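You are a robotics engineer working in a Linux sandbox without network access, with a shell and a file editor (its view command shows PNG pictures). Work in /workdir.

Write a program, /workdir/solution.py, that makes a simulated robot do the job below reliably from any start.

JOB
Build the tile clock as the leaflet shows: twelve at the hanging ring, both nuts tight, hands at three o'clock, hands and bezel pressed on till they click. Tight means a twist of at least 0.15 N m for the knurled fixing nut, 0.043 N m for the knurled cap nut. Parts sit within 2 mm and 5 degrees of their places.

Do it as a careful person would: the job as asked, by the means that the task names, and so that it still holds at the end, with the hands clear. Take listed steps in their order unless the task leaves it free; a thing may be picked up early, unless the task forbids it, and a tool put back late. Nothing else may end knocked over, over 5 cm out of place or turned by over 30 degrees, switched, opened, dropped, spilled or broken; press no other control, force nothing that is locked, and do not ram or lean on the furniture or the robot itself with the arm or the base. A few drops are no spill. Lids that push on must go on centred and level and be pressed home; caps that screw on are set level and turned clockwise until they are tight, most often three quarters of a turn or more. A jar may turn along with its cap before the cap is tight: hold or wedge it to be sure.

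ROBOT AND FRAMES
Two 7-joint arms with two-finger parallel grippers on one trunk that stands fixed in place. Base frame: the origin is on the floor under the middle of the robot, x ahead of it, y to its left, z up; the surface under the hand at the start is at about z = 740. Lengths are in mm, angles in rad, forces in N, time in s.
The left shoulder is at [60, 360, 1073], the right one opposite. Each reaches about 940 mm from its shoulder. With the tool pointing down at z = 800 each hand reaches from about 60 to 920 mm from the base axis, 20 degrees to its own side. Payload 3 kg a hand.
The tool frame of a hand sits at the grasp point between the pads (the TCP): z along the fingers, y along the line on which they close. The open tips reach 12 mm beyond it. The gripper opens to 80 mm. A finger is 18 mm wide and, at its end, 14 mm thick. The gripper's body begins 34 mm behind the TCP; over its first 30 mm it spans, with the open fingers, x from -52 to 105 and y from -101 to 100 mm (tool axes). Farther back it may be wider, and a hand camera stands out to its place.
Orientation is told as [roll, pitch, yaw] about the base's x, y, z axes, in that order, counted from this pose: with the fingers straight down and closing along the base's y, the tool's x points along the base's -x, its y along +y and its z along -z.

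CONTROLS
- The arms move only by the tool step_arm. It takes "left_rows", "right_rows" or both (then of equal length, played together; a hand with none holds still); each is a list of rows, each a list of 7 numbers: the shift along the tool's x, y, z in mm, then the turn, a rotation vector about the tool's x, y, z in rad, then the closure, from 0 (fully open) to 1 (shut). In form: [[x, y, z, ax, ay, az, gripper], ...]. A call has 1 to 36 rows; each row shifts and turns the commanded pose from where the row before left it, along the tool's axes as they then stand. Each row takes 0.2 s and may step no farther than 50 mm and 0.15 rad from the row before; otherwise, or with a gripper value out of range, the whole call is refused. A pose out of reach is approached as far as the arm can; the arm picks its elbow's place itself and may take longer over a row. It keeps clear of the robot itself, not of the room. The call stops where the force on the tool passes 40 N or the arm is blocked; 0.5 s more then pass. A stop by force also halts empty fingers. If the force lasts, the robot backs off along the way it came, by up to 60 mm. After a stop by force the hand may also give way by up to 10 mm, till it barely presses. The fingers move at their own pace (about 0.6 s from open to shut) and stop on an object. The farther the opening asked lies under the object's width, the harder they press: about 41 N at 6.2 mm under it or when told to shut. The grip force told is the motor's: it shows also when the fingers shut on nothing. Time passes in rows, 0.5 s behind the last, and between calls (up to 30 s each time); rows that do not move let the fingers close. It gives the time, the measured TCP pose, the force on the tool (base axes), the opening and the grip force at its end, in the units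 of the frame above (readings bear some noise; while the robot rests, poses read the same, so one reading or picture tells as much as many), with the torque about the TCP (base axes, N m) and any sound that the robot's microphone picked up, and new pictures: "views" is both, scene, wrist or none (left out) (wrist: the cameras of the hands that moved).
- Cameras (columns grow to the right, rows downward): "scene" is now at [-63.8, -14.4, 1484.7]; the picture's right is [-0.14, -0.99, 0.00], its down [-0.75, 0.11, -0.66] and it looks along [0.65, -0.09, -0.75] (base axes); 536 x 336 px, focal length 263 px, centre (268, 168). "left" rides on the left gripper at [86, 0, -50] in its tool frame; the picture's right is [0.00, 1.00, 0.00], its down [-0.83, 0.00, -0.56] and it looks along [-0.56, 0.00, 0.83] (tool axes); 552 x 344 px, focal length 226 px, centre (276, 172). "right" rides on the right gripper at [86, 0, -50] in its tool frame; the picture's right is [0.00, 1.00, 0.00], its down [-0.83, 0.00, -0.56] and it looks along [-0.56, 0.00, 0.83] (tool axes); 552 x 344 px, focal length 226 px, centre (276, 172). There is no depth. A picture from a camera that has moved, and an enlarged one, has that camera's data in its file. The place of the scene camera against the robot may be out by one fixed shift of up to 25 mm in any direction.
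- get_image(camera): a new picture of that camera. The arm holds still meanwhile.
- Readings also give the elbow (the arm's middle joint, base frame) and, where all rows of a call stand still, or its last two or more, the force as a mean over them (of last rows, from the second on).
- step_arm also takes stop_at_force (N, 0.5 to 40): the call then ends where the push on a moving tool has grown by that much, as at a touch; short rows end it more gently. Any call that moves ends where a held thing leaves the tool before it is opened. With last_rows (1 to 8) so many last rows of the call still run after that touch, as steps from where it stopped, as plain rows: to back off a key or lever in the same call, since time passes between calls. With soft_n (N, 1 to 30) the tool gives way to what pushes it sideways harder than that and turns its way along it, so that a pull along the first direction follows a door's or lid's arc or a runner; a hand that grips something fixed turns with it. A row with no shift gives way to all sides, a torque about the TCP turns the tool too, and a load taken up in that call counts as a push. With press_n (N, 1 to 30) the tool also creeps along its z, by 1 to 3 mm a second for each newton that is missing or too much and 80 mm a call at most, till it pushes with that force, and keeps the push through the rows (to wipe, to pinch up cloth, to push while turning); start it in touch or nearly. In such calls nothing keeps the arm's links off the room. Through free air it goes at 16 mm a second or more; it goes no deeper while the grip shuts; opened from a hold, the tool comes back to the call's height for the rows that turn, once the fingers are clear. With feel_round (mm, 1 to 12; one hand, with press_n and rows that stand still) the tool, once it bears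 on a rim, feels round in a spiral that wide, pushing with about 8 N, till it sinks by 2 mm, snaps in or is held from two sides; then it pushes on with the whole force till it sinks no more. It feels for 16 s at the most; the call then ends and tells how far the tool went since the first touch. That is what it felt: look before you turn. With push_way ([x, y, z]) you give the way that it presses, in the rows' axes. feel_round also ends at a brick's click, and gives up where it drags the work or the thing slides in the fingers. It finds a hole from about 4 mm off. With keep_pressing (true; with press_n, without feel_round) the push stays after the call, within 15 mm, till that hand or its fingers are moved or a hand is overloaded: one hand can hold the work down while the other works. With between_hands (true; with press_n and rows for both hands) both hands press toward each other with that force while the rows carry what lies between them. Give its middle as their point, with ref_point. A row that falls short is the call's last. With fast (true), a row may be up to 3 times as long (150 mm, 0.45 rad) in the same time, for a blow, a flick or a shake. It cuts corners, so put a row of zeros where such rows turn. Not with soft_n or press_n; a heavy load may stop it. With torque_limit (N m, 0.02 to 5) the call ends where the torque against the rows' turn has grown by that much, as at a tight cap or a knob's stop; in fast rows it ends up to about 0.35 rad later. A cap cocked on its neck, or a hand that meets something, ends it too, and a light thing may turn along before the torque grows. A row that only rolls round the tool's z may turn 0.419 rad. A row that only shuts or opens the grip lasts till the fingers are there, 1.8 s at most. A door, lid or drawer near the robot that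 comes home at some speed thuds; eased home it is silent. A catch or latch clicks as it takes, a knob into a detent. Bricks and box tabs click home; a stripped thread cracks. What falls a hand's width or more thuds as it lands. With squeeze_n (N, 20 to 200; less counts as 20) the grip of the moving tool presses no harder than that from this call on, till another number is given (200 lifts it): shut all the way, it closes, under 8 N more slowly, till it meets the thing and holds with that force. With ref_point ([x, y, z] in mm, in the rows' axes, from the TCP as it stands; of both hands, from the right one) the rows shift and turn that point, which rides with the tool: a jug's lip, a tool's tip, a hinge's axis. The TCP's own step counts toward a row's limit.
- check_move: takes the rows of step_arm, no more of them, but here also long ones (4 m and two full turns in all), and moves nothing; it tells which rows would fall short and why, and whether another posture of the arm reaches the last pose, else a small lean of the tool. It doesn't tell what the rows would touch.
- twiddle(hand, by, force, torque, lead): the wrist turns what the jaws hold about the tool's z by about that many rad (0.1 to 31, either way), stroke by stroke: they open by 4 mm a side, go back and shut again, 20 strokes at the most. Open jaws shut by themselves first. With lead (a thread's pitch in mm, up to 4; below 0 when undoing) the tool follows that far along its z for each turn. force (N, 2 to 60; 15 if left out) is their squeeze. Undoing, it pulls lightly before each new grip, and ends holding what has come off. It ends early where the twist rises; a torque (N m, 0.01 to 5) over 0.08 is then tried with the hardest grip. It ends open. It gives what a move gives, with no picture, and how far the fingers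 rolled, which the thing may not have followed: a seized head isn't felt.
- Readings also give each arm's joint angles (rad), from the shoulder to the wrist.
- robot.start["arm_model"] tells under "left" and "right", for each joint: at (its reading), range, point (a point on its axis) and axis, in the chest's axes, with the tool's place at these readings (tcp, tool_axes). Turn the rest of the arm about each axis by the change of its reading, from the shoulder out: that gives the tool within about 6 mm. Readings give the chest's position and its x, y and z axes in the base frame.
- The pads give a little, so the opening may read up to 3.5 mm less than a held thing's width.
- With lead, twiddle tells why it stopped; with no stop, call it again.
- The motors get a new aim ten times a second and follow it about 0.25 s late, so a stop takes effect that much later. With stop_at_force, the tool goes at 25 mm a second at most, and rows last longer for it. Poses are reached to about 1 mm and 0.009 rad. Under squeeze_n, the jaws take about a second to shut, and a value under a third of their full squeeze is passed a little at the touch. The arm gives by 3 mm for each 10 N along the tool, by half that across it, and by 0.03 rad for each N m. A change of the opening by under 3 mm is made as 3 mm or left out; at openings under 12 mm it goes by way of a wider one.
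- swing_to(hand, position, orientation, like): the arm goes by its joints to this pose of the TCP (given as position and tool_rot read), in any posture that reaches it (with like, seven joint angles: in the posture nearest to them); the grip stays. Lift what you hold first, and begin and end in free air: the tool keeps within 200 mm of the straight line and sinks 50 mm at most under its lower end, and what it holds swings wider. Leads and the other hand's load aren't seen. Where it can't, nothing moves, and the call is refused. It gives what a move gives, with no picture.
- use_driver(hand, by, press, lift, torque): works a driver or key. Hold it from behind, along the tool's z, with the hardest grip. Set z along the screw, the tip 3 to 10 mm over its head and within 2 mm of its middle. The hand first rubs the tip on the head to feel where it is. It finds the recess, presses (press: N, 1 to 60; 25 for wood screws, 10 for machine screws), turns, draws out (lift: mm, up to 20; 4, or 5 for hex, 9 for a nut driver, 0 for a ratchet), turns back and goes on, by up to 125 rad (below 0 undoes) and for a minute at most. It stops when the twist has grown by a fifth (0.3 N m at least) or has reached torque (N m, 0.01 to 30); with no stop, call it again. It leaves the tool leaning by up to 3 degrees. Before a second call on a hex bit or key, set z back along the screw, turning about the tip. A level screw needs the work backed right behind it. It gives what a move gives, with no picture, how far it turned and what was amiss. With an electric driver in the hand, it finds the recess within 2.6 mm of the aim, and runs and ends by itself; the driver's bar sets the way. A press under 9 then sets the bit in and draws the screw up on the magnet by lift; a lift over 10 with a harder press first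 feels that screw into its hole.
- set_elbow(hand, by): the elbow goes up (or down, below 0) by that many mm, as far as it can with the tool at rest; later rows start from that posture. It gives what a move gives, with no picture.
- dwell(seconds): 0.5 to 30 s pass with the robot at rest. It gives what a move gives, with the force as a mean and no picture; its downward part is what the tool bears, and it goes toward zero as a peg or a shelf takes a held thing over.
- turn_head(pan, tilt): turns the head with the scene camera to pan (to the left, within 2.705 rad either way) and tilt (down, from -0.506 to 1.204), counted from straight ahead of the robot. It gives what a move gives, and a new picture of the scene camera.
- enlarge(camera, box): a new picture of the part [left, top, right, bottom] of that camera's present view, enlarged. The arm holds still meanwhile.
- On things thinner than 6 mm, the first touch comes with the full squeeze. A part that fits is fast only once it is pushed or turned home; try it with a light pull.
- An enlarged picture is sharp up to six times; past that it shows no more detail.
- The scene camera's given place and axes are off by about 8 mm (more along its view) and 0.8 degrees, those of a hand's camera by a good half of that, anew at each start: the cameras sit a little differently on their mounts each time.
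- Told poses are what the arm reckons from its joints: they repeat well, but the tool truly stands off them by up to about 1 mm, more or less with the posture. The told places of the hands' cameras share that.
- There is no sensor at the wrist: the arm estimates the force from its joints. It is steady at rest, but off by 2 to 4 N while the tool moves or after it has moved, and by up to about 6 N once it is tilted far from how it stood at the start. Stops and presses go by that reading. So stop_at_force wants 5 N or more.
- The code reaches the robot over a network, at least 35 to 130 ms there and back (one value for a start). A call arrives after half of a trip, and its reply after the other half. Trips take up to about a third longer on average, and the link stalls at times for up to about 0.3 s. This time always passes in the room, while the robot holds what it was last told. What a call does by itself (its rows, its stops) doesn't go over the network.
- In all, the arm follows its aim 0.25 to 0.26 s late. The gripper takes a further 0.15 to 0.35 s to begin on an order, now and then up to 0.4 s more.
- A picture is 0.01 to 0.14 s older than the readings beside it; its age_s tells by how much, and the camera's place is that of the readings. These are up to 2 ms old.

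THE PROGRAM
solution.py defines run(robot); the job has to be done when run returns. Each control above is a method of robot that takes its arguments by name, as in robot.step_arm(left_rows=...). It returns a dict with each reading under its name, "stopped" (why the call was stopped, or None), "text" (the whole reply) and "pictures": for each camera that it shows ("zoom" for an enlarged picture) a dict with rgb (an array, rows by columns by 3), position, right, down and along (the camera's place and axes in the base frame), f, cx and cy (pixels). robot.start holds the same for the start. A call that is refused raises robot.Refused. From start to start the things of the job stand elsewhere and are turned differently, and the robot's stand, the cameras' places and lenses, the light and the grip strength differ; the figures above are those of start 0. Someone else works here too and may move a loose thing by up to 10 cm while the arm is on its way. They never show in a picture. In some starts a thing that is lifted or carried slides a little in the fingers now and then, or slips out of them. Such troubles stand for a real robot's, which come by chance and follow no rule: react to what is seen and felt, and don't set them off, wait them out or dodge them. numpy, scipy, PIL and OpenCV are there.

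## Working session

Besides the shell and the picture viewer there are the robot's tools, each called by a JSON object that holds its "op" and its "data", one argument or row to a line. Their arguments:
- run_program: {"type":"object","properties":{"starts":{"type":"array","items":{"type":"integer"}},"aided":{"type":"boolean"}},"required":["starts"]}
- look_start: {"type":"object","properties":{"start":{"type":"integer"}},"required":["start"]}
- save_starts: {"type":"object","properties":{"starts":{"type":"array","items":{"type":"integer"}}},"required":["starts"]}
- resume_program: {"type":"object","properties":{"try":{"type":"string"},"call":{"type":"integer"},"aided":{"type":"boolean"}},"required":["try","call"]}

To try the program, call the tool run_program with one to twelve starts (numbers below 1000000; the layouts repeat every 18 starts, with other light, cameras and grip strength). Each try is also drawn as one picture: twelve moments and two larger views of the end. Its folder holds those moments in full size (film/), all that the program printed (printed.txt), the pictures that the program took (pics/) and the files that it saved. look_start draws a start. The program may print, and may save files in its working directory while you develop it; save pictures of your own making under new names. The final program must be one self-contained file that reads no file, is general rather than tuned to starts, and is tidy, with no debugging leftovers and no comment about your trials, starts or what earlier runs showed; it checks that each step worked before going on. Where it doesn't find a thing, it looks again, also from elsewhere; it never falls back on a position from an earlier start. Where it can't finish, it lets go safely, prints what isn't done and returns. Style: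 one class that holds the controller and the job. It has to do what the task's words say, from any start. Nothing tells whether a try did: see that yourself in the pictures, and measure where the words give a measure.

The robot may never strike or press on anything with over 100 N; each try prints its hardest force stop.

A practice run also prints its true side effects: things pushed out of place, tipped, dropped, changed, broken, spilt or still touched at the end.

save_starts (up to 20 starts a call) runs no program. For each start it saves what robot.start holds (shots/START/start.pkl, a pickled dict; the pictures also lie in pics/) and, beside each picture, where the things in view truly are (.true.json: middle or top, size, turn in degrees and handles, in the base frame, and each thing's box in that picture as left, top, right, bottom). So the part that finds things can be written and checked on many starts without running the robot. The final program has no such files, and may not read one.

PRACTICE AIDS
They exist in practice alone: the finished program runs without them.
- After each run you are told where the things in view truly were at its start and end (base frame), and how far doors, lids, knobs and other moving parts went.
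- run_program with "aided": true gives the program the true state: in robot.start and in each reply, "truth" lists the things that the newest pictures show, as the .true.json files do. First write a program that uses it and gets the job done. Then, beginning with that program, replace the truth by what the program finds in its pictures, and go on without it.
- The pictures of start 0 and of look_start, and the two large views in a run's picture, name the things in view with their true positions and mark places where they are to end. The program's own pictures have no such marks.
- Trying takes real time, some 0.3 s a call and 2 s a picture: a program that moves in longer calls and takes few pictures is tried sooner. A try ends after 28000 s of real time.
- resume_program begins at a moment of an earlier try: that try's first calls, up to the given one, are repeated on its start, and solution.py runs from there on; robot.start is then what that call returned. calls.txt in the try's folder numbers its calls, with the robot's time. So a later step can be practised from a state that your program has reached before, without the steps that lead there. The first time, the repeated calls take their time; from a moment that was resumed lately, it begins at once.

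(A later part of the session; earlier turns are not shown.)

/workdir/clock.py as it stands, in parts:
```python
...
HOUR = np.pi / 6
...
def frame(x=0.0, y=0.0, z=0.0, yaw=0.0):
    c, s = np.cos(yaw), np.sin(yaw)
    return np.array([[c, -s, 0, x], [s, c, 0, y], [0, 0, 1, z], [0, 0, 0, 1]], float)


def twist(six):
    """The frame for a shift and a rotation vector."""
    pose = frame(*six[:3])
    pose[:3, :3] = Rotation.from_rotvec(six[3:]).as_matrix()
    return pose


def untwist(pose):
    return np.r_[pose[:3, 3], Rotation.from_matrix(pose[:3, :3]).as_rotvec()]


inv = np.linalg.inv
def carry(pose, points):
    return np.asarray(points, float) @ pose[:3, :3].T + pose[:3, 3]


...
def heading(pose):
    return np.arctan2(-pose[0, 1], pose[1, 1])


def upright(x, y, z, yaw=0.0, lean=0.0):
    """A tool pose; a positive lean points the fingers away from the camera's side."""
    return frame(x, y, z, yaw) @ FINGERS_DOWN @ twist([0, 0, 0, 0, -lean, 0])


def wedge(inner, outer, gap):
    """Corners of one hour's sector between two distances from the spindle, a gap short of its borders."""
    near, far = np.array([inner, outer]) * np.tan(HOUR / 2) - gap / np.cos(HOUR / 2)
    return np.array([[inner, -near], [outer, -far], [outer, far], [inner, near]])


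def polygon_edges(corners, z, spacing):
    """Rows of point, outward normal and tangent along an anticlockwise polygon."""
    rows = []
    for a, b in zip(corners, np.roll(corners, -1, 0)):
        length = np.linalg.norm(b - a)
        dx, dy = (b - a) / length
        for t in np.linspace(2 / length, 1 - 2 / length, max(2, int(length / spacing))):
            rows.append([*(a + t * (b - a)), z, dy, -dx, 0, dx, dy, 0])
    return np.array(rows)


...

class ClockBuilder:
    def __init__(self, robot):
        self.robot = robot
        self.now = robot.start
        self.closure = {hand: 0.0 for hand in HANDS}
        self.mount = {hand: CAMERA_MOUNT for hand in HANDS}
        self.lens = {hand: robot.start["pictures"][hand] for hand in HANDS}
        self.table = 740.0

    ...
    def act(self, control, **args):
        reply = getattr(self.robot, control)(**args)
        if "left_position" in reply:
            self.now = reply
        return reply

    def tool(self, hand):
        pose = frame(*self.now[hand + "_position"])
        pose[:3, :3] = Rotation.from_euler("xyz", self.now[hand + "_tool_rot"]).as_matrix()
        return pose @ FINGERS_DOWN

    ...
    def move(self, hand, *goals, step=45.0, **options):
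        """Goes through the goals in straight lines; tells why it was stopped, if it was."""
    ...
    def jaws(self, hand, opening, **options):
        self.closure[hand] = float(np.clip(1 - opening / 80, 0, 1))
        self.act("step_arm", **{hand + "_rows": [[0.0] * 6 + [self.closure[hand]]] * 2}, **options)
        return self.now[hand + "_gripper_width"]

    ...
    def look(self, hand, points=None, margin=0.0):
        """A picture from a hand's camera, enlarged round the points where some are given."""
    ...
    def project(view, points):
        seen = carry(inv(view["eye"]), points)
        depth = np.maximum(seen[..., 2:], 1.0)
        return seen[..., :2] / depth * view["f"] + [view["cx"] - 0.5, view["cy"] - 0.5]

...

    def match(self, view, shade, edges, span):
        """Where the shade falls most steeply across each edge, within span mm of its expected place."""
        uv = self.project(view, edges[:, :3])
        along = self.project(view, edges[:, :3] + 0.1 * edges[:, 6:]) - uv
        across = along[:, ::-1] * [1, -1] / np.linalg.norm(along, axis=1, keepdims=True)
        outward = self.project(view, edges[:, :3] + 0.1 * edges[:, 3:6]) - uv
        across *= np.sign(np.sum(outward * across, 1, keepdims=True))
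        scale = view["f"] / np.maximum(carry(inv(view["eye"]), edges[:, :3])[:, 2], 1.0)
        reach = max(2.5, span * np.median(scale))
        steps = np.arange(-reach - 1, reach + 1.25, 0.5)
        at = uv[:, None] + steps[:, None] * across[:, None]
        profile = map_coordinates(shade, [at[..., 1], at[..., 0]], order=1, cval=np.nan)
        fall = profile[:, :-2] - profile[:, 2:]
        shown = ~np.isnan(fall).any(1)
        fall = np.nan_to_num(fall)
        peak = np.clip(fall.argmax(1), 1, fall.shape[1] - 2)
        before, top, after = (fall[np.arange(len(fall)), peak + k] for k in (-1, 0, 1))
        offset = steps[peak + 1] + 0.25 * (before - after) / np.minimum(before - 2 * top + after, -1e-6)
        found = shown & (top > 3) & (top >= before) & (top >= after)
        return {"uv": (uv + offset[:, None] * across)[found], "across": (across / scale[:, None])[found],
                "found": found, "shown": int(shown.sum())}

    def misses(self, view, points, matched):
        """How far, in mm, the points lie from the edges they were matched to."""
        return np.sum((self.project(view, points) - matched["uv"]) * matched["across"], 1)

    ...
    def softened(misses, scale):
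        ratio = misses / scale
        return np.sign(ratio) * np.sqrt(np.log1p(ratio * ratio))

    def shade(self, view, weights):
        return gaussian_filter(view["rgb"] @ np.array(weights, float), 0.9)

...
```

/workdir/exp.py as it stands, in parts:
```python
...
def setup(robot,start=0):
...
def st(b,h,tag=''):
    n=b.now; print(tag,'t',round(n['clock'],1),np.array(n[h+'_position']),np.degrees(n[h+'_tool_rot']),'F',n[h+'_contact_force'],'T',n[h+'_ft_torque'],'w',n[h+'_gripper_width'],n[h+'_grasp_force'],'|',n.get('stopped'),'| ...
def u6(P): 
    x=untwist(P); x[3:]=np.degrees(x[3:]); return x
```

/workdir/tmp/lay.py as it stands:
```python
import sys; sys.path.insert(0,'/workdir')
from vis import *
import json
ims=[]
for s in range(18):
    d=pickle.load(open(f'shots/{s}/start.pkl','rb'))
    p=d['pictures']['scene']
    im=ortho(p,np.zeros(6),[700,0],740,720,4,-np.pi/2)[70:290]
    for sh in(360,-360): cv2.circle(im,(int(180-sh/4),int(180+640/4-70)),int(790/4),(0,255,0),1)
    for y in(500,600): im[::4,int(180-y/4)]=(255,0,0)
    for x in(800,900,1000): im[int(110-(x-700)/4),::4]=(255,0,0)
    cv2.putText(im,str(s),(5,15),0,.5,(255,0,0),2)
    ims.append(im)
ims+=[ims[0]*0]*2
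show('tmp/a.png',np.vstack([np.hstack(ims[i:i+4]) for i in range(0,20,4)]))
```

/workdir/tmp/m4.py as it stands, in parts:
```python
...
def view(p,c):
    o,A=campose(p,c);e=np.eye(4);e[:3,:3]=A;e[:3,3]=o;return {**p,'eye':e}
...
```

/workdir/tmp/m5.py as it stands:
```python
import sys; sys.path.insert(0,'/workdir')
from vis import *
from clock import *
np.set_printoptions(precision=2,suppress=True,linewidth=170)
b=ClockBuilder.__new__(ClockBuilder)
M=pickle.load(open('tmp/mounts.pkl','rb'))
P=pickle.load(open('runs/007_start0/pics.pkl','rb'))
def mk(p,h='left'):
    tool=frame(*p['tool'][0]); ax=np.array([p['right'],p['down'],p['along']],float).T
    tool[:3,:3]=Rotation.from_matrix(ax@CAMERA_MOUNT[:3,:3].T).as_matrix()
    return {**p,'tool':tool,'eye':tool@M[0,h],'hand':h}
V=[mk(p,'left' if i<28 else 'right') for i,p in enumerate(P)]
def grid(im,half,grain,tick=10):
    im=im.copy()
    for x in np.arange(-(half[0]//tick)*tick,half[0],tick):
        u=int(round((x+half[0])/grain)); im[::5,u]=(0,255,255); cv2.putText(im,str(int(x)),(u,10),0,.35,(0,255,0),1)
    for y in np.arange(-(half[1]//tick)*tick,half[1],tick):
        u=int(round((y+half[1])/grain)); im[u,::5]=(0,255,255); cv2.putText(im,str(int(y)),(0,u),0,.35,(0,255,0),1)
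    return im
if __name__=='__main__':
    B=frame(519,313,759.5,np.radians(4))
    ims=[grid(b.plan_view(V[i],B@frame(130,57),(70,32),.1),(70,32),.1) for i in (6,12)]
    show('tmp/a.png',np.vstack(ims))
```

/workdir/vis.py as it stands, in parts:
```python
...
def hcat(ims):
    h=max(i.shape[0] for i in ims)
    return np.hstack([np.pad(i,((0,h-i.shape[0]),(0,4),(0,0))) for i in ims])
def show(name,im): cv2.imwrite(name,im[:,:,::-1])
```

View /workdir/tmp/a.png

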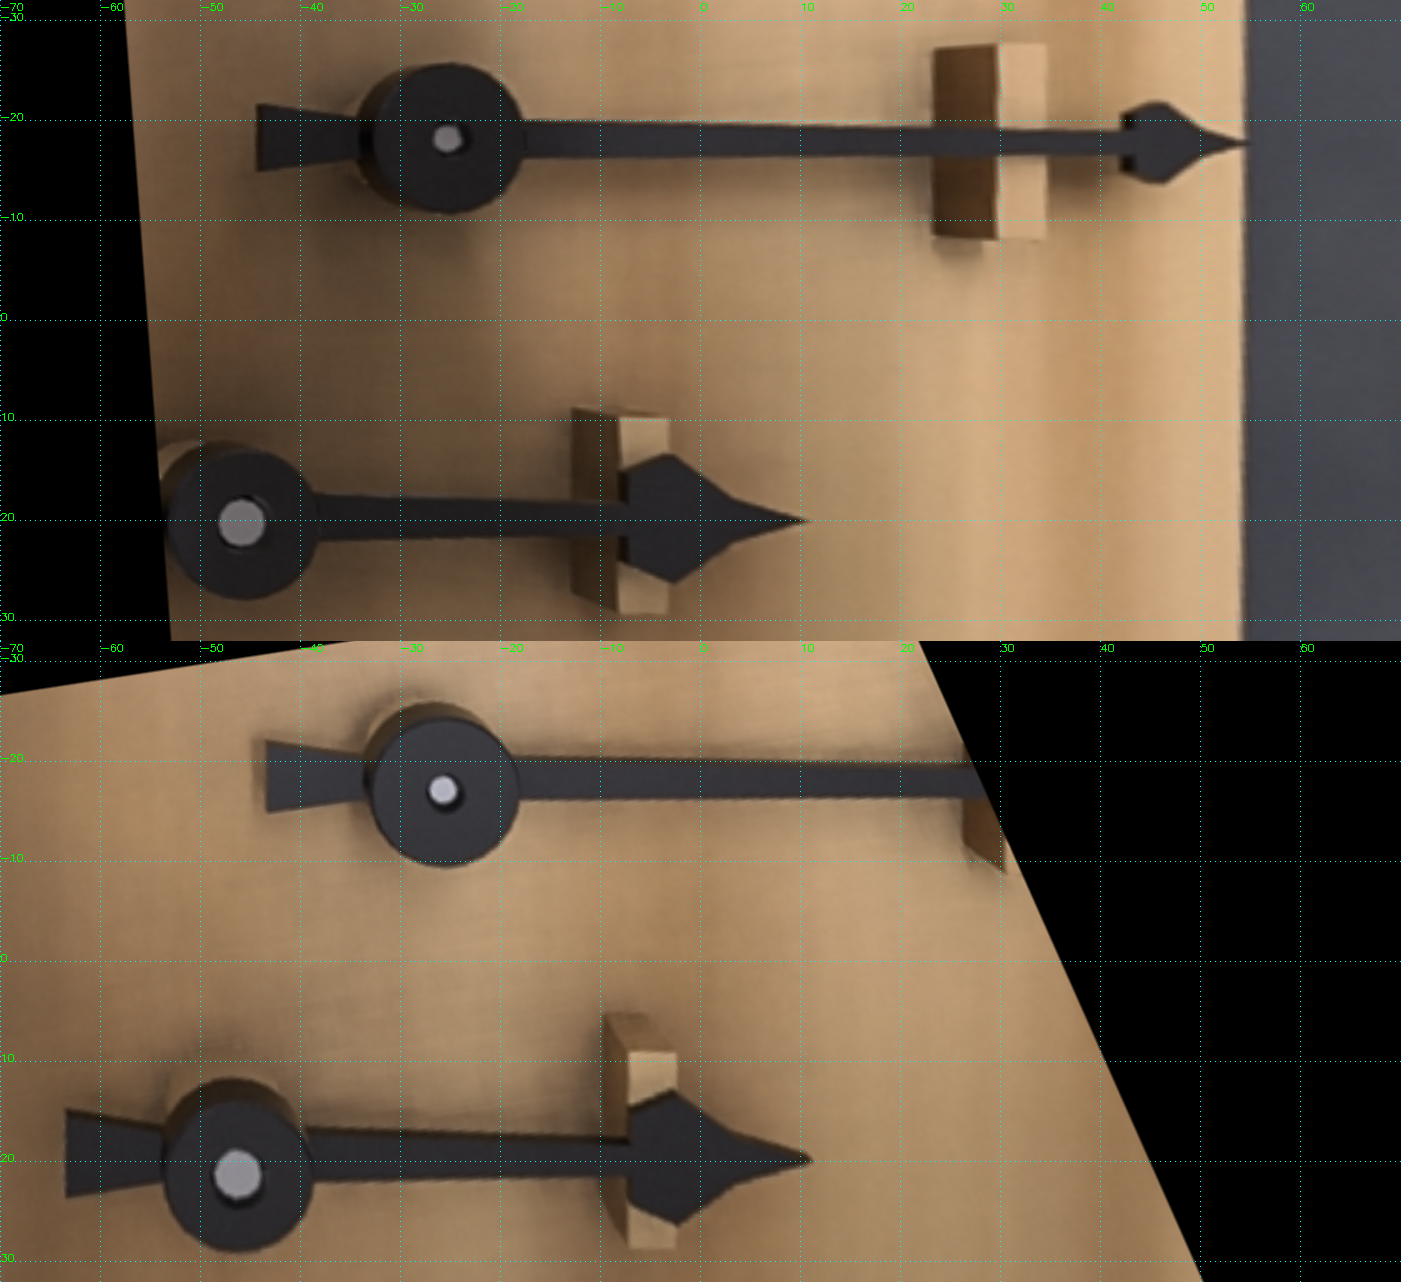

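```bash
cd /workdir && python - <<'EOF'
import re
s=open('clock.py').read()
a=s.index('def polygon_edges'); b=s.index('class ClockBuilder')
s=s[:a]+'''def polygon_edges(corners, z, spacing, drop=0.0):
    """Rows of point, outward normal, tangent and depth of the wall below, along an anticlockwise polygon."""
    rows = []
    for a, b in zip(corners, np.roll(corners, -1, 0)):
        length = np.linalg.norm(b - a)
        dx, dy = (b - a) / length
        inset = min(2 / length, 0.25)
        for t in np.linspace(inset, 1 - inset, max(2, int(length / spacing))):
            rows.append([*(a + t * (b - a)), z, dy, -dx, 0, dx, dy, 0, drop])
    return np.array(rows)


def circle_edges(radius, z, drop=0.0, count=48, sign=1):
    a = np.linspace(0, 2 * np.pi, count, endpoint=False)
    c, s, o = np.cos(a), np.sin(a), np.zeros(count)
    return np.c_[radius * c, radius * s, o + z, sign * c, sign * s, o, -s, c, o, o + drop]


def pointer_edges(half_outline):
    """The edges of a clock hand from one side of its blade, tail first."""
    side = np.array(half_outline, float)
    blade = polygon_edges(np.vstack([side * [1, -1], side[-2::-1]]), 1.5, 2.5, 1.5)
    hub = circle_edges(7.5, 5, 5)
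    return np.vstack([blade[np.abs(blade[:, 0]) > 12], hub[np.abs(hub[:, 1]) > 3]])


def moved(pose, edges):
    turn = pose[:3, :3].T
    return np.c_[carry(pose, edges[:, :3]), edges[:, 3:6] @ turn, edges[:, 6:9] @ turn, edges[:, 9]]


def box(xs, ys, zs):
    return np.array([[x, y, z] for x in xs for y in ys for z in zs], float)


TILE = wedge(40, 90, 1.6) - [65, 0]
POCKET = wedge(39.2, 90.6, 1.0)
POCKET_EDGES = polygon_edges(POCKET, 0, 5) * [1, 1, 1, -1, -1, 1, 1, 1, 1, 1]
POCKET_EDGES[POCKET_EDGES[:, 0] < 39.3, 2] = -0.3
DIAL_EDGES = np.vstack([moved(frame(yaw=h * HOUR), POCKET_EDGES) for h in range(12)])
TILE_EDGES = polygon_edges(TILE, 10, 2, 10)
EDGES = {
    "disc": np.vstack([circle_edges(29, 2.3, 2.3, 72), circle_edges(5.4, 8, 0, 16, -1)]),
    "washer": np.vstack([circle_edges(11, 3), circle_edges(5.4, 3, 0, 24, -1)]),
    "nut": np.vstack([circle_edges(11.7, 7), circle_edges(5, 7, 0, 24, -1)]),
    "cap": circle_edges(7, 9, 9),
    "hour hand": pointer_edges([(-17, 4.4), (-7.5, 2.7), (8, 2.3), (39, 1.7), (39.1, 5), (44, 6.5), (50, 2.3), (58, 0)]),
    "minute hand": pointer_edges([(-17, 3.5), (-7.5, 2.2), (8, 1.9), (69, 1.2), (69.1, 3), (72, 4), (76.5, 1.5), (82, 0)]),
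}


'''+s[b:]
s=s.replace("edges[:, 6:]) - uv","edges[:, 6:9]) - uv")
a=s.index('    def match('); b=s.index('    def misses')
s=s[:a]+'''    def match(self, view, shade, edges, span):
        """Where the shade changes most steeply across each edge, within span mm of its expected place."""
        uv = self.project(view, edges[:, :3])
        along = self.project(view, edges[:, :3] + 0.1 * edges[:, 6:9]) - uv
        across = along[:, ::-1] * [1, -1] / np.maximum(np.linalg.norm(along, axis=1, keepdims=True), 1e-9)
        outward = self.project(view, edges[:, :3] + 0.1 * edges[:, 3:6]) - uv
        across *= np.sign(np.sum(outward * across, 1, keepdims=True))
        scale = view["f"] / np.maximum(carry(inv(view["eye"]), edges[:, :3])[:, 2], 1.0)
        reach = max(2.5, span * np.median(scale))
        steps = np.arange(-reach - 1, reach + 1.25, 0.5)
        at = uv[:, None] + steps[:, None] * across[:, None]
        profile = np.array([map_coordinates(layer, [at[..., 1], at[..., 0]], order=1, cval=np.nan) for layer in shade])
        fall = profile[..., :-2] - profile[..., 2:]
        fall = fall[0] if len(shade) == 1 else np.linalg.norm(fall, axis=0)
        shown = ~np.isnan(fall).any(1)
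        fall = np.nan_to_num(fall)
        peak = np.clip(fall.argmax(1), 1, fall.shape[1] - 2)
        before, top, after = (fall[np.arange(len(fall)), peak + k] for k in (-1, 0, 1))
        offset = steps[peak + 1] + 0.25 * (before - after) / np.minimum(before - 2 * top + after, -1e-6)
        found = shown & (top > 3) & (top >= before) & (top >= after)
        return {"uv": (uv + offset[:, None] * across)[found], "across": (across / scale[:, None])[found],
                "points": edges[found, :3], "shown": int(shown.sum())}

'''+s[b:]
a=s.index('    def shade(')
s=s[:a]+'''    def covered(self, view, solids):
        """The pixels that the fingers and some other convex solids hide."""
        half = view["opening"] / 2
        solids = list(solids)
        for side in (1, -1):
            tip = box((-10.5, 10.5), (half - 1.5, half + 16), (-12, 12.5))
            root = box((-14, 14), (half + 12, half + 62), (-36,))
            solids.append(carry(view["tool"], tip * [1, side, 1]))
            solids.append(carry(view["tool"], np.vstack([tip[tip[:, 2] < 0], root]) * [1, side, 1]))
        mask = np.zeros(view["rgb"].shape[:2], np.uint8)
        for corners in solids:
            cv2.fillConvexPoly(mask, cv2.convexHull(np.rint(self.project(view, corners)).astype(np.int32)), 1)
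        return mask > 0

    def shade(self, view, weights, solids=()):
        """Layers of weighted colour, blank where the view is covered; one layer makes edges count by their sign."""
        layers = np.moveaxis(view["rgb"] @ np.atleast_2d(weights).T.astype(float), 2, 0)
        layers = gaussian_filter(layers, (0, 0.9, 0.9))
        layers[:, self.covered(view, solids)] = np.nan
        return layers

    @staticmethod
    def outline(view, pose, edges):
        """A part's edges in the base frame, taken at the foot of each wall that faces the camera."""
        eye = carry(inv(pose), view["eye"][:3, 3])
        edges = edges.copy()
        edges[:, 2] -= edges[:, 9] * (np.sum((eye - edges[:, :3]) * edges[:, 3:6], 1) > 0)
        return moved(pose, edges)

    def fit(self, view, shade, edges, pose, slack, spans):
        """Fits a part's edges to a picture; slack is the play allowed on each of the part's six axes.

        Gives the pose, the share of the edges in sight that agree with it, and their matches.
        """
        change = np.zeros(6)
        for span in spans:
            now = pose @ twist(change * slack)
            matched = self.match(view, shade, self.outline(view, now, edges), span)
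            matched["points"] = points = carry(inv(now), matched["points"])
            if len(points) < 8:
                return pose, 0.0, None
            change = least_squares(lambda x: np.r_[self.softened(self.misses(
                view, carry(pose @ twist(x * slack), points), matched), 0.05 + span / 8), x], change, max_nfev=15).x
        pose = pose @ twist(change * slack)
        misses = self.misses(view, carry(pose, points), matched)
        pixel = np.linalg.norm(matched["across"], axis=1)
        return pose, np.sum(np.abs(misses) < 0.25 + 0.7 * pixel) / matched["shown"], matched
'''
open('clock.py','w').write(s)
EOF
cat > tmp/m6.py <<'EOF'
from m5 import *
def overlay(v,pose,edges,m=None,sc=1):
    im=cv2.resize(v['rgb'],None,fx=sc,fy=sc,interpolation=cv2.INTER_CUBIC) if sc!=1 else v['rgb'].copy()
    for u,w in (b.project(v,b.outline(v,pose,edges)[:,:3])+.5)*sc-.5: cv2.circle(im,(int(round(u)),int(round(w))),1,(0,255,0),-1)
    if m is not None:
        for u,w in (m['uv']+.5)*sc-.5: cv2.circle(im,(int(round(u)),int(round(w))),1,(255,0,0),-1)
    return im
if __name__=='__main__':
  for v in V: v['opening']=80
  B=frame(519,313,750,np.radians(4))
  pl={'disc':(7,62,6),'washer':(0,0,7),'nut':(48,0,4),'cap':(94,0,3.5),'hour hand':(83.5,76.8,8),'minute hand':(103.5,38.8,8)}
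  W={'disc':(-1,0,1),'washer':(-1,0,1),'nut':np.eye(3),'cap':(.6,.4,-1.5),'hour hand':(-.6,-.4,0),'minute hand':(-.6,-.4,0)}
  ims=[]
  for k,(n,p) in enumerate(pl.items()):
    for i in (k+1,k+8,k+15):
        v=V[i]; P0=B@frame(*p)
        out=[]
        for w in (W[n],np.eye(3)):
            Pp,sh,m=b.fit(v,b.shade(v,w),EDGES[n],P0,np.array([4,4,.05,.002,.002,.05]),(3,1.5,.7))
            out+=[untwist(inv(B)@Pp)[[0,1,2]],round(np.degrees(heading(Pp)),1),round(sh,2)]
            if w is W[n]: ims.append(cv2.resize(overlay(v,Pp,EDGES[n],m),(368,229),interpolation=cv2.INTER_AREA))
        print(n,i,*out)
  V2=pickle.load(open('runs/009_start0/views.pkl','rb'))
  for i in (1,2):
    v=V2[i]; im=v['rgb'].copy(); im[b.covered(v,())]//=np.array([1,3,3],np.uint8);im[...,0][b.covered(v,())]|=64; ims.append(cv2.resize(im,(368,229)))
  show('tmp/a.png',np.vstack([hcat(ims[i:i+4]) for i in range(0,20,4)]))
EOF
rm -f tmp/a.png; python tmp/m6.py
```

```text
disc 1 [ 7.18 62.23  6.02] 4.0 1.0 [ 7.17 62.25  6.01] 4.0 0.98
disc 8 [ 7.48 62.66  5.99] 9.2 1.0 [ 7.54 62.64  5.99] -0.1 0.89
disc 15 [ 7.45 62.05  5.99] -0.3 1.0 [ 7.52 62.13  6.  ] 2.1 0.94
washer 2 [-0.38  0.09  7.  ] 4.0 0.79 [-0.75  0.    6.99] 4.2 0.84
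washer 9 [0.15 0.22 7.  ] 5.2 1.0 [-0.01  0.3   7.  ] 5.7 0.96
washer 16 [0.26 0.4  7.  ] 1.3 0.9 [0.09 0.19 7.  ] 1.7 1.0
nut 3 [47.74  0.36  4.  ] -3.2 1.0 [47.74  0.36  4.  ] -3.2 1.0
nut 10 [47.92  0.59  4.  ] -3.8 0.97 [47.92  0.59  4.  ] -3.8 0.97
nut 17 [48.13  0.47  4.  ] 2.0 1.0 [48.13  0.47  4.  ] 2.0 1.0
cap 4 [93.66  0.64  3.5 ] -0.2 1.0 [93.66  0.65  3.5 ] -0.5 1.0
cap 11 [93.85  0.93  3.5 ] 0.4 1.0 [93.85  0.92  3.5 ] -4.5 0.92
cap 18 [94.18  0.57  3.5 ] -4.1 1.0 [94.19  0.58  3.49] -8.9 0.96
hour hand 5 [83.14 76.76  8.  ] 4.2 0.9 [83.14 76.77  8.  ] 4.2 0.91
hour hand 12 [83.6  76.76  7.99] 4.3 0.93 [83.61 76.75  7.99] 4.3 0.93
hour hand 19 [83.79 76.59  8.  ] 4.4 0.91 [83.75 76.63  8.  ] 4.3 0.85
minute hand 6 [103.53  38.83   8.  ] 4.3 0.92 [103.53  38.83   8.01] 4.4 0.92
minute hand 13 [103.84  38.91   8.01] 4.2 0.91 [103.83  38.91   8.01] 4.2 0.92
minute hand 20 [104.02  38.79   8.  ] 4.3 0.89 [104.    38.79   8.  ] 4.3 0.88
```

View /workdir/tmp/a.png

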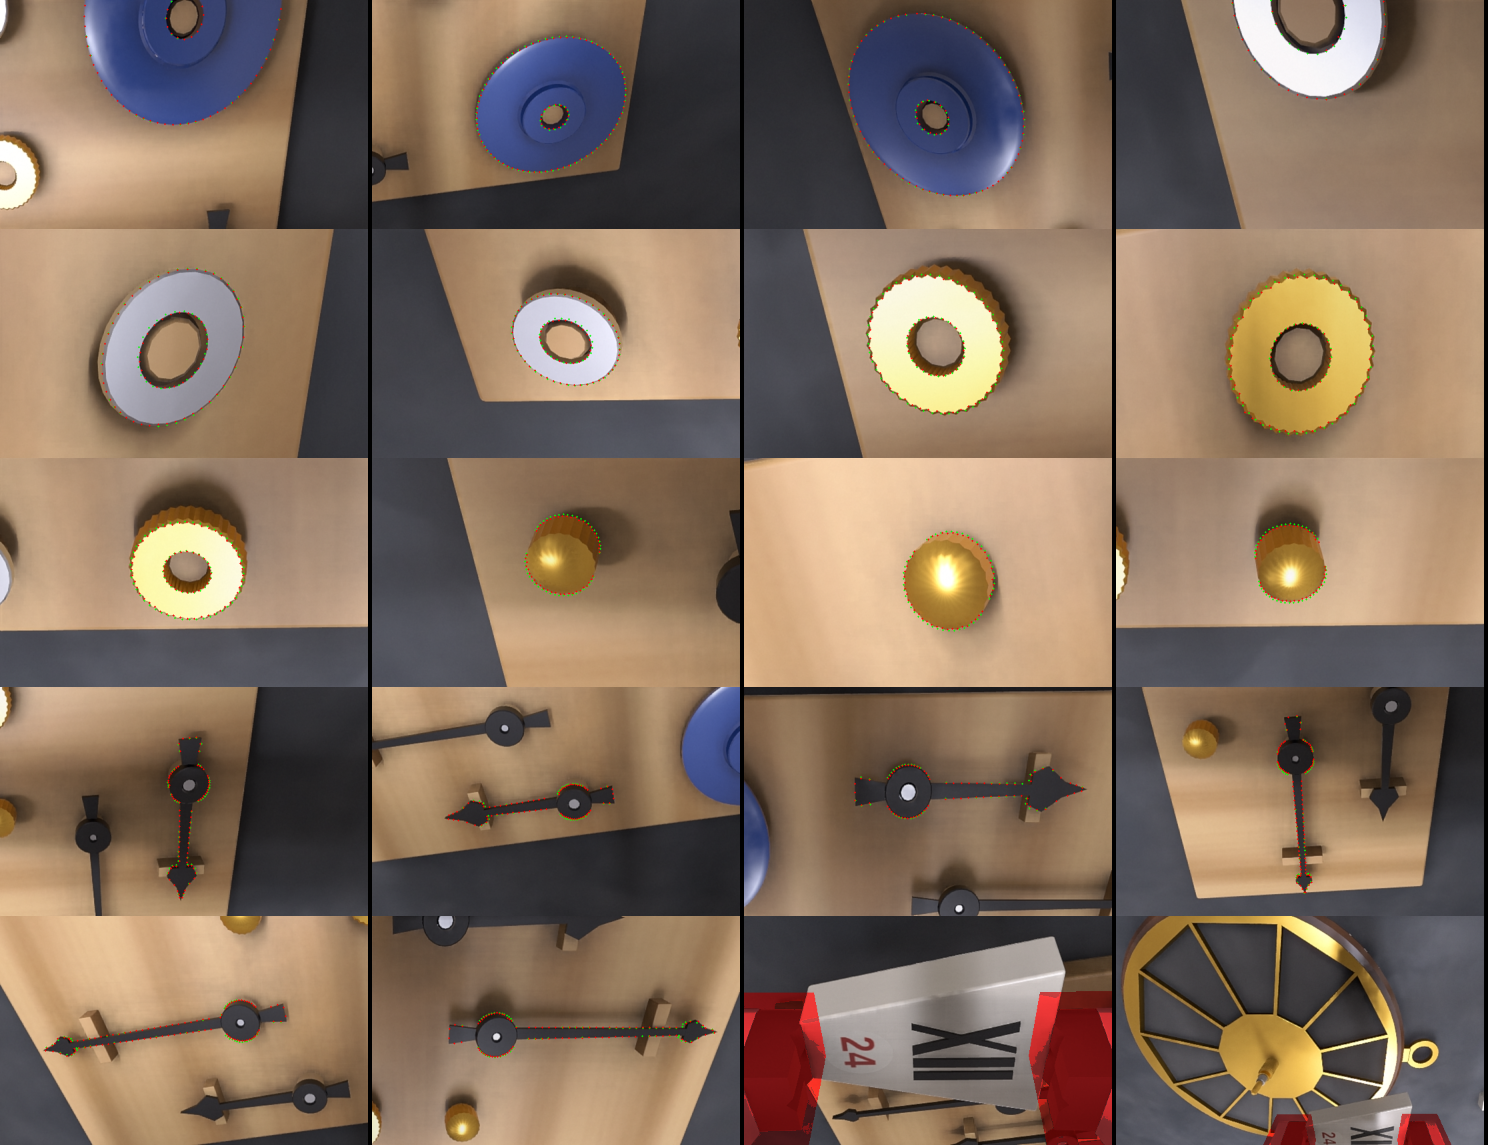

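```bash
cd /workdir
rm -f tmp/a.png; python tmp/lay.py
```

```text
(no output)
```

View /workdir/tmp/a.png

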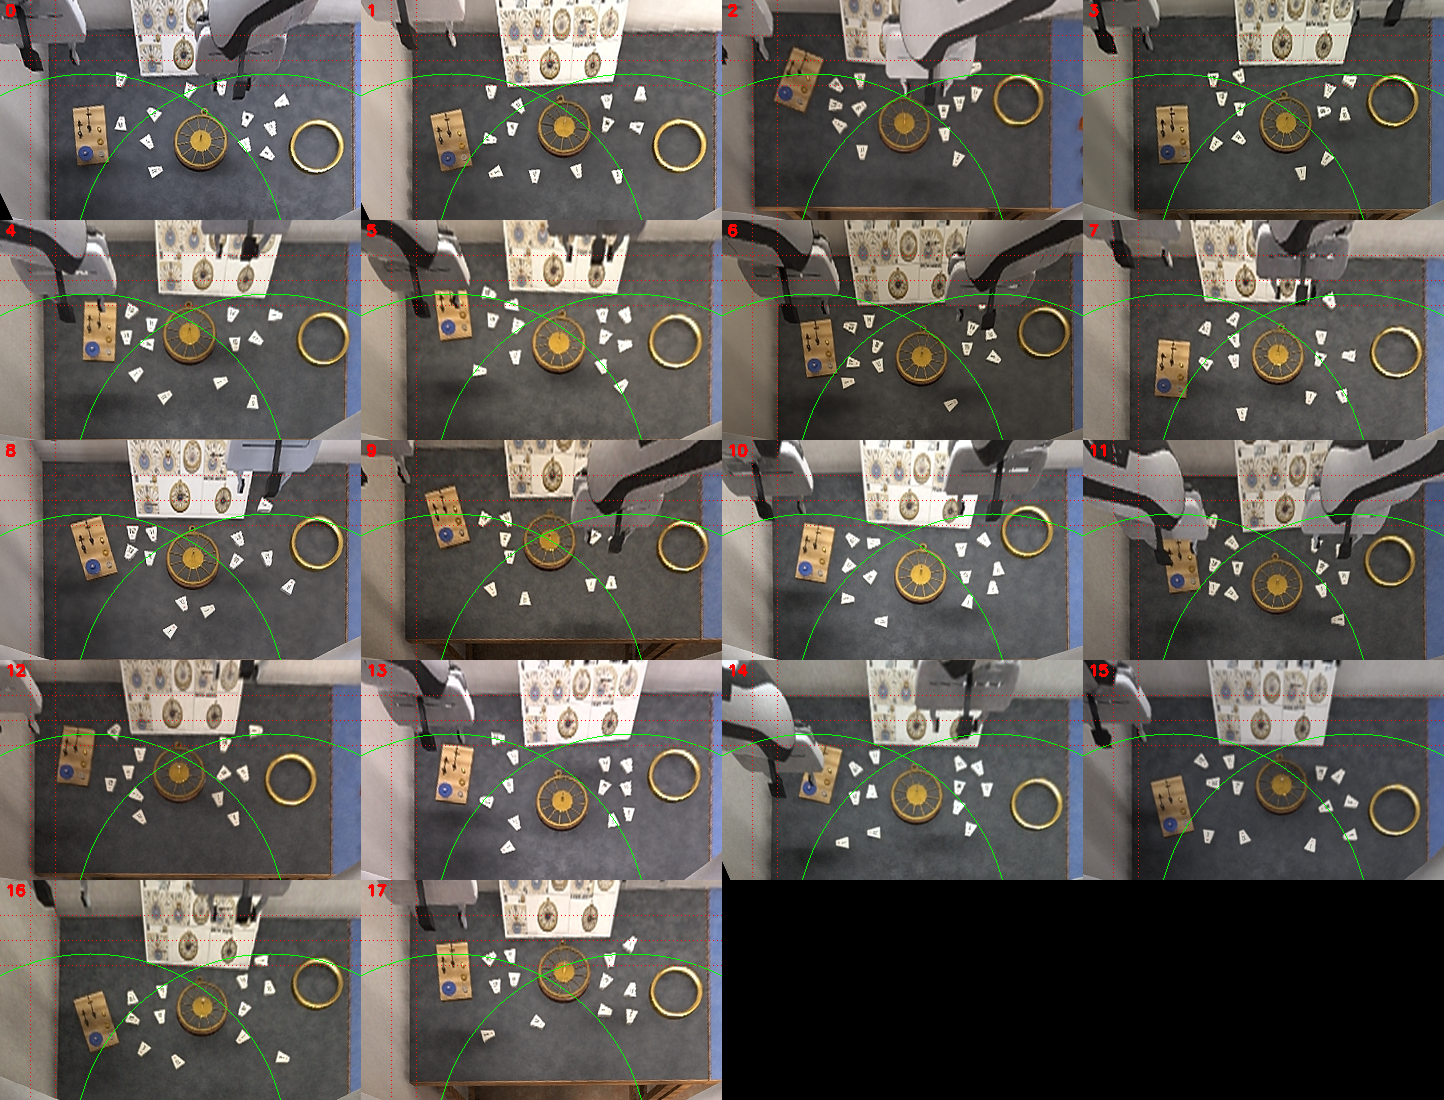

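```bash
cd /workdir && cat >> exp.py <<'EOF'
RGB=np.eye(3)
BOARD={'disc':(7.4,62.1,6),'washer':(0,0,7),'nut':(48,0.2,4),'cap':(94,0.4,3.5),'hour hand':(83.6,76.4,8),'minute hand':(103.9,38.5,8)}
def txt(r):
    keep=[l for l in r['text'].split('\n') if not any(l.startswith(k) for k in ('right_','left_','chest','head','clock','left joints','right joints'))]
    print('   >>',keep)
def nudge(b,h,goal,tol=.35,n=4):
    for k in range(n):
        e=goal[:3,3]-b.tool(h)[:3,3]
        if np.abs(e[:2]).max()<tol: break
        d=np.r_[np.where(np.abs(e[:2])>tol,np.sign(e[:2])*.55,0),0]
        b.act('step_arm',**{h+'_rows':[list(b.tool(h)[:3,:3].T@d)+[0,0,0,b.closure[h]]]})
    print('   nudged',k,(b.tool(h)[:3,3]-goal[:3,3]))
EOF
cat > solution.py <<'EOF'
import sys; sys.path.insert(0,'/workdir')
from exp import *
def run(robot):
    b,T=setup(robot)
    c=T['round walnut clock case']; C=frame(*c['centre'][:2],764,np.radians(c['yaw']+90))@frame(-16)
    B=frame(519,313.2,750,np.radians(4.2))
    b.move('right',upright(470,-330,830,0.9))
    h='left'; V=[]
    b.move(h,frame(z=100)@C@upright(0,0,0))
    v=b.look(h,C[:3,3],100)
    C2,sh,m=b.fit(v,b.shade(v,(.6,.4,0)),DIAL_EDGES,C,np.array([5,5,.05,.002,.002,.03]),(4,2,1))
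    print('case',u6(inv(C)@C2),sh); C=frame(*C2[:2,3],764,heading(C2))
    for name,tip,seat,wd in (('disc',3,0,24),('washer',.5,8,22),('nut',.7,11,24)):
        P=B@frame(*BOARD[name]); G=upright(0,0,12+tip)
        b.closure[h]=1-(wd+14)/80
        b.move(h,frame(z=100)@P@G)
        b.move(h,frame(z=45)@P@G@frame(-25))
        v=b.look(h,carry(P,EDGES[name][:,:3]),4); V.append(v)
        P2,sh,m=b.fit(v,b.shade(v,RGB),EDGES[name],P,np.array([4,4,.05,.002,.002,.002]),(3,1.5,.7))
        print(name,'fit',u6(inv(P)@P2),sh); P=P2
        b.move(h,frame(z=20)@P@G,P@G); st(b,h,'at grip')
        print('err',u6(inv(P@G)@b.tool(h)))
        b.jaws(h,0,squeeze_n=25); st(b,h,'shut')
        held=inv(b.tool(h))@P
        def inhand(tag):
            v=b.look(h,carry(b.tool(h)@held,EDGES[name][:,:3]),4); V.append(v)
            P2,sh,m=b.fit(v,b.shade(v,RGB),EDGES[name],v['tool']@held,np.array([2,2,.05,.03,.03,.002]),(1.5,.7))
            print(tag,u6(G@held),u6(G@inv(v['tool'])@P2),sh)
        inhand('gripped')
        b.move(h,frame(z=25)@b.tool(h),step=10); st(b,h,'lifted')
        held=inv(G)@frame((G@held)[0,3],0,(G@held)[2,3])
        goal=C@frame(z=seat)@inv(held)
        b.move(h,frame(z=80)@b.tool(h),frame(z=60)@goal)
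        inhand('hover')
        b.move(h,frame(z=25-seat)@goal,step=15); nudge(b,h,goal); st(b,h,'hover'); print('err',u6(inv(C)@b.tool(h)@held))
        b.move(h,frame(z=-2)@goal,stop_at_force=6,step=3); st(b,h,'down'); print('err',u6(inv(C)@b.tool(h)@held)); txt(b.now)
        inhand('down')
        V.append(b.look('right',C[:3,3]+[0,0,20],25))
        if name!='nut':
            if (inv(C)@b.tool(h)@held)[2,3]>seat+1.5:
                r=b.act('step_arm',left_rows=[[0]*6+[1]]*3,press_n=8,feel_round=2); st(b,h,'feel'); txt(r); print('err',u6(inv(C)@b.tool(h)@held))
            b.jaws(h,wd+10); b.move(h,frame(z=70)@b.tool(h))
        else:
            for k in range(3):
                r=b.act('twiddle',hand=h,by=12,lead=1.5,force=20); st(b,h,'twiddle'); txt(r); print('err',u6(inv(C)@b.tool(h)@held))
                V.append(b.look('right',C[:3,3]+[0,0,20],25))
    pickle.dump(V,open('views.pkl','wb'))
EOF
cat > tmp/sv.py <<'EOF'
import sys; sys.path.insert(0,'/workdir')
from vis import *
import glob,os
d=sorted(glob.glob('runs/*'))[-1] if len(sys.argv)<2 or sys.argv[1]=='-' else glob.glob('runs/'+sys.argv[1]+'*')[0]
V=pickle.load(open(d+'/views.pkl','rb'))
if len(sys.argv)>2: V=eval('V['+sys.argv[2]+']') if ':' in sys.argv[2] else [V[int(i)] for i in sys.argv[2].split(',')]
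n=int(sys.argv[3]) if len(sys.argv)>3 else 4
w=1480//n if n>2 else 552
S=[cv2.resize(v['rgb'],(w,w*344//552),interpolation=cv2.INTER_AREA) for v in V]
while len(S)%n: S.append(S[0]*0)
if os.path.exists('tmp/a.png'): os.remove('tmp/a.png')
show('tmp/a.png',np.vstack([hcat(S[i:i+n]) for i in range(0,len(S),n)]))
EOF
```

```text
(no output)
```

{"op": "run_program", "data": {
  "starts": [0]
}}

```text
start 0: the program ran to its end; ended at 202 s after 57 calls; force stops 0; side effects: none; picture: runs/010_start0/film.png
truly, at the start (base frame, mm): round walnut clock case middle [574.0, -77.0, 770.0], turned -97.0 degrees; hour one tile middle [549.0, -252.0, 745.0], turned -66.0 degrees; hour two tile middle [512.0, -338.0, 745.0], turned -39.0 degrees; hour three tile middle [767.0, -30.0, 745.0], turned -116.0 degrees; hour four tile middle [649.0, -255.0, 745.0], turned -110.0 degrees; hour five tile middle [716.0, -389.0, 745.0], turned -154.0 degrees; hour six tile middle [682.0, 110.0, 745.0], turned 139.0 degrees; hour seven tile middle [775.0, -158.0, 745.0], turned -83.0 degrees; hour eight tile middle [815.0, 240.0, 745.0], turned -103.0 degrees; hour nine tile middle [611.0, -352.0, 745.0], turned -71.0 degrees; hour ten tile middle [567.0, 131.0, 745.0], turned -56.0 degrees; hour eleven tile middle [456.0, 100.0, 745.0], turned 19.0 degrees; hour twelve tile middle [645.0, 237.0, 745.0], turned 84.0 degrees; blue centre disc middle [522.0, 375.0, 760.0], turned -86.0 degrees; thick steel washer middle [519.0, 313.0, 758.0], turned -86.0 degrees; knurled fixing nut middle [567.0, 316.0, 757.0], turned -86.0 degrees
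truly, at the end (base frame, mm): round walnut clock case middle [574.0, -77.0, 770.0], turned -97.0 degrees; hour one tile middle [549.0, -252.0, 745.0], turned -66.0 degrees; hour two tile middle [512.0, -338.0, 745.0], turned -39.0 degrees; hour three tile middle [767.0, -30.0, 745.0], turned -116.0 degrees; hour four tile middle [649.0, -255.0, 745.0], turned -110.0 degrees; hour five tile middle [716.0, -389.0, 745.0], turned -154.0 degrees; hour six tile middle [682.0, 110.0, 745.0], turned 139.0 degrees; hour seven tile middle [775.0, -158.0, 745.0], turned -83.0 degrees; hour eight tile middle [815.0, 240.0, 745.0], turned -103.0 degrees; hour nine tile middle [611.0, -352.0, 745.0], turned -71.0 degrees; hour ten tile middle [567.0, 131.0, 745.0], turned -56.0 degrees; hour eleven tile middle [456.0, 100.0, 745.0], turned 19.0 degrees; hour twelve tile middle [645.0, 237.0, 745.0], turned 84.0 degrees; blue centre disc middle [558.0, -74.0, 768.0], turned -100.0 degrees; thick steel washer middle [558.0, -74.0, 774.0], turned -97.0 degrees; knurled fixing nut middle [558.0, -75.0, 779.0], turned 11.0 degrees
```

```bash
cd /workdir && cat $(ls -d runs/* | tail -1)/log.txt; python tmp/sv.py
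```

```text
case [-0.02  0.66 -0.24 -0.03  0.39 -0.35] 0.9817708333333334
disc fit [ 0.36 -0.21 -0.01 -0.02  0.1  -0.  ] 0.8977272727272727
at grip t 9.6 [521.7 375.3 771.1] [-0.11  0.11  4.41] F [-1.0, -0.6, 2.9] T [0.15, -0.02, -0.05] w 38.4 0.0 | None | {}
err [ 0.55 -0.16 -0.11  0.09  0.01 -0.21]
shut t 11.4 [521.9 375.3 771.2] [-0.11  0.    4.41] F [-0.6, -0.1, 2.5] T [0.04, 0.0, -0.1] w 23.0 23.0 | None | {}
gripped [ 0.32  0.2  -0.21  0.09  0.1  -0.21] [ 0.2   0.1  -0.23  0.36  0.19 -0.21] 0.9814814814814815
lifted t 12.7 [521.5 375.2 794.9] [0.   0.11 4.41] F [1.6, -0.8, 0.2] T [0.11, 0.17, -0.12] w 23.0 22.7 | None | {}
hover [ 0.32  0.   -0.21  0.    0.    0.  ] [ 0.26  0.06 -0.23  0.1   0.16  0.  ] 0.8703703703703703
   nudged 2 [ 0.34 -0.25 25.99]
hover t 18.7 [558.2 -74.6 805.2] [-0.11 -0.06 -7.51] F [0.1, -0.8, -1.9] T [0.02, 0.09, -0.13] w 23.0 22.3 | None | {}
err [ 0.39 -0.23 25.99 -0.11 -0.06 -0.16]
down t 21.7 [558.7 -74.4 778.9] [-0.11 -0.06 -7.39] F [-0.1, 0.7, -0.7] T [-0.05, 0.01, 0.05] w 23.0 22.4 | stopped in row 10 (left hand): the force on the tool changed by as much as was asked; the commanded pose now lies on the row's line, as far along as the tool got | {}
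err [ 0.86  0.03 -0.31 -0.11 -0.06 -0.04]
   >> ["stopped in row 10 (left hand): the force on the tool changed by as much as was asked; the commanded pose now lies on the row's line, as far along as the tool got"]
down [ 0.32  0.   -0.21  0.    0.    0.  ] [ 0.22  0.04 -0.21  0.04  0.35 -0.  ] 0.8333333333333334
washer fit [ 0.17  0.   -0.02 -0.    0.08 -0.  ] 0.7361111111111112
at grip t 28.8 [518.7 313.3 769. ] [0.29 0.   4.24] F [-0.6, 0.8, -1.8] T [-0.08, 0.0, -0.04] w 37.0 0.1 | None | {}
err [ 0.47  0.12  0.48 -0.29 -0.08 -0.04]
shut t 30.5 [518.7 313.4 768.8] [0.29 0.11 4.24] F [-1.3, 0.7, -1.8] T [-0.06, -0.06, -0.02] w 21.0 24.2 | None | {}
gripped [ 0.47 -0.28  0.68 -0.29 -0.04 -0.04] [-0.08  0.03  0.67  0.08 -0.21 -0.04] 0.86
lifted t 31.8 [518.9 313.4 793. ] [0.29 0.11 4.24] F [0.9, -0.5, -1.4] T [0.1, 0.12, -0.07] w 21.0 23.6 | None | {}
hover [0.47 0.   0.68 0.   0.   0.  ] [0.24 0.04 0.67 0.18 1.65 0.  ] 0.84
   nudged 1 [ 0.19 -0.17 16.28]
hover t 36.9 [557.9 -74.5 800.1] [ 0.   -0.11 -7.33] F [0.8, 0.5, -1.6] T [0.04, 0.16, -0.14] w 21.0 23.6 | None | {}
err [ 0.24 -0.14 24.28  0.   -0.11  0.02]
down t 38.8 [558.1 -74.5 783.8] [ 0.    0.29 -7.28] F [2.3, 0.6, 3.4] T [-0.01, 0.13, -0.08] w 21.0 23.9 | None | {}
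err [ 0.35 -0.12  7.98 -0.    0.29  0.07]
   >> []
down [0.47 0.   0.68 0.   0.   0.  ] [-0.18  0.05  0.67  0.17 -0.09 -0.  ] 0.6
nut fit [-0.25 -0.17 -0.03 -0.01  0.1   0.  ] 0.7361111111111112
at grip t 45.8 [567.  316.8 766.5] [ 0.17 -0.29  4.13] F [0.3, -1.0, -0.1] T [0.11, 0.0, -0.1] w 38.0 0.1 | None | {}
err [-0.36  0.04  0.17 -0.18 -0.38  0.07]
shut t 47.5 [567.  317.1 765.7] [0.29 0.23 4.41] F [0.9, -1.1, -0.5] T [0.14, 0.04, 0.04] w 23.3 23.8 | None | {}
gripped [-0.36 -0.4   0.97 -0.3  -0.13 -0.21] [-0.36  0.13  0.97  1.08  0.73 -0.21] 0.76
lifted t 48.8 [567.  317.  791.1] [0.29 0.11 4.41] F [0.6, -1.4, -1.7] T [0.19, -0.02, -0.18] w 23.3 23.3 | None | {}
hover [-0.36  0.    0.97  0.    0.    0.  ] [-0.36  0.15  0.97  1.08  1.    0.  ] 0.96
   nudged 2 [ 0.27 -0.16 13.57]
hover t 54.6 [558.8 -74.6 800.3] [ 0.17  0.   -7.62] F [-0.1, -0.9, -1.6] T [0.17, 0.03, 0.02] w 23.3 23.4 | None | {}
err [ 0.29 -0.09 24.57  0.17 -0.   -0.27]
down t 55.9 [558.6 -74.5 795.6] [ 0.17  0.   -7.62] F [0.4, -1.7, -0.5] T [0.16, 0.07, 0.04] w 23.2 23.4 | stopped in row 4 (left hand): the force on the tool changed by as much as was asked; the commanded pose now lies on the row's line, as far along as the tool got | {}
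err [ 0.08 -0.02 19.87  0.17 -0.   -0.27]
   >> ["stopped in row 4 (left hand): the force on the tool changed by as much as was asked; the commanded pose now lies on the row's line, as far along as the tool got"]
down [-0.36  0.    0.97  0.    0.    0.  ] [-0.8  -0.01  0.97 -0.1   0.94 -0.  ] 0.72
twiddle t 97.7 [557.8 -74.6 794.1] [  -0.11    0.52 -155.39] F [-0.6, -0.4, -0.5] T [0.12, 0.01, -0.05] w 37.1 0.0 | None | {}
   >> ['fingers rolled: 12.008', 'strokes: 5']
err [   0.03    0.01   18.38    0.62    0.34 -148.03]
twiddle t 149.7 [557.4 -74.6 792.5] [   0.17    0.4  -123.13] F [0.5, -0.4, -0.3] T [0.04, 0.11, -0.03] w 36.0 0.0 | None | {}
   >> ['fingers rolled: 12.008', 'strokes: 6']
err [  -0.52    0.07   16.78    0.51    0.08 -115.78]
twiddle t 201.6 [557.9 -74.1 790.7] [ -0.11   0.8  -91.1 ] F [-0.3, 0.5, -1.4] T [0.01, -0.06, -0.11] w 36.6 0.1 | None | {}
   >> ['fingers rolled: 12.008', 'strokes: 6']
err [ -0.39   0.77  14.98   0.49   0.74 -83.75]
```

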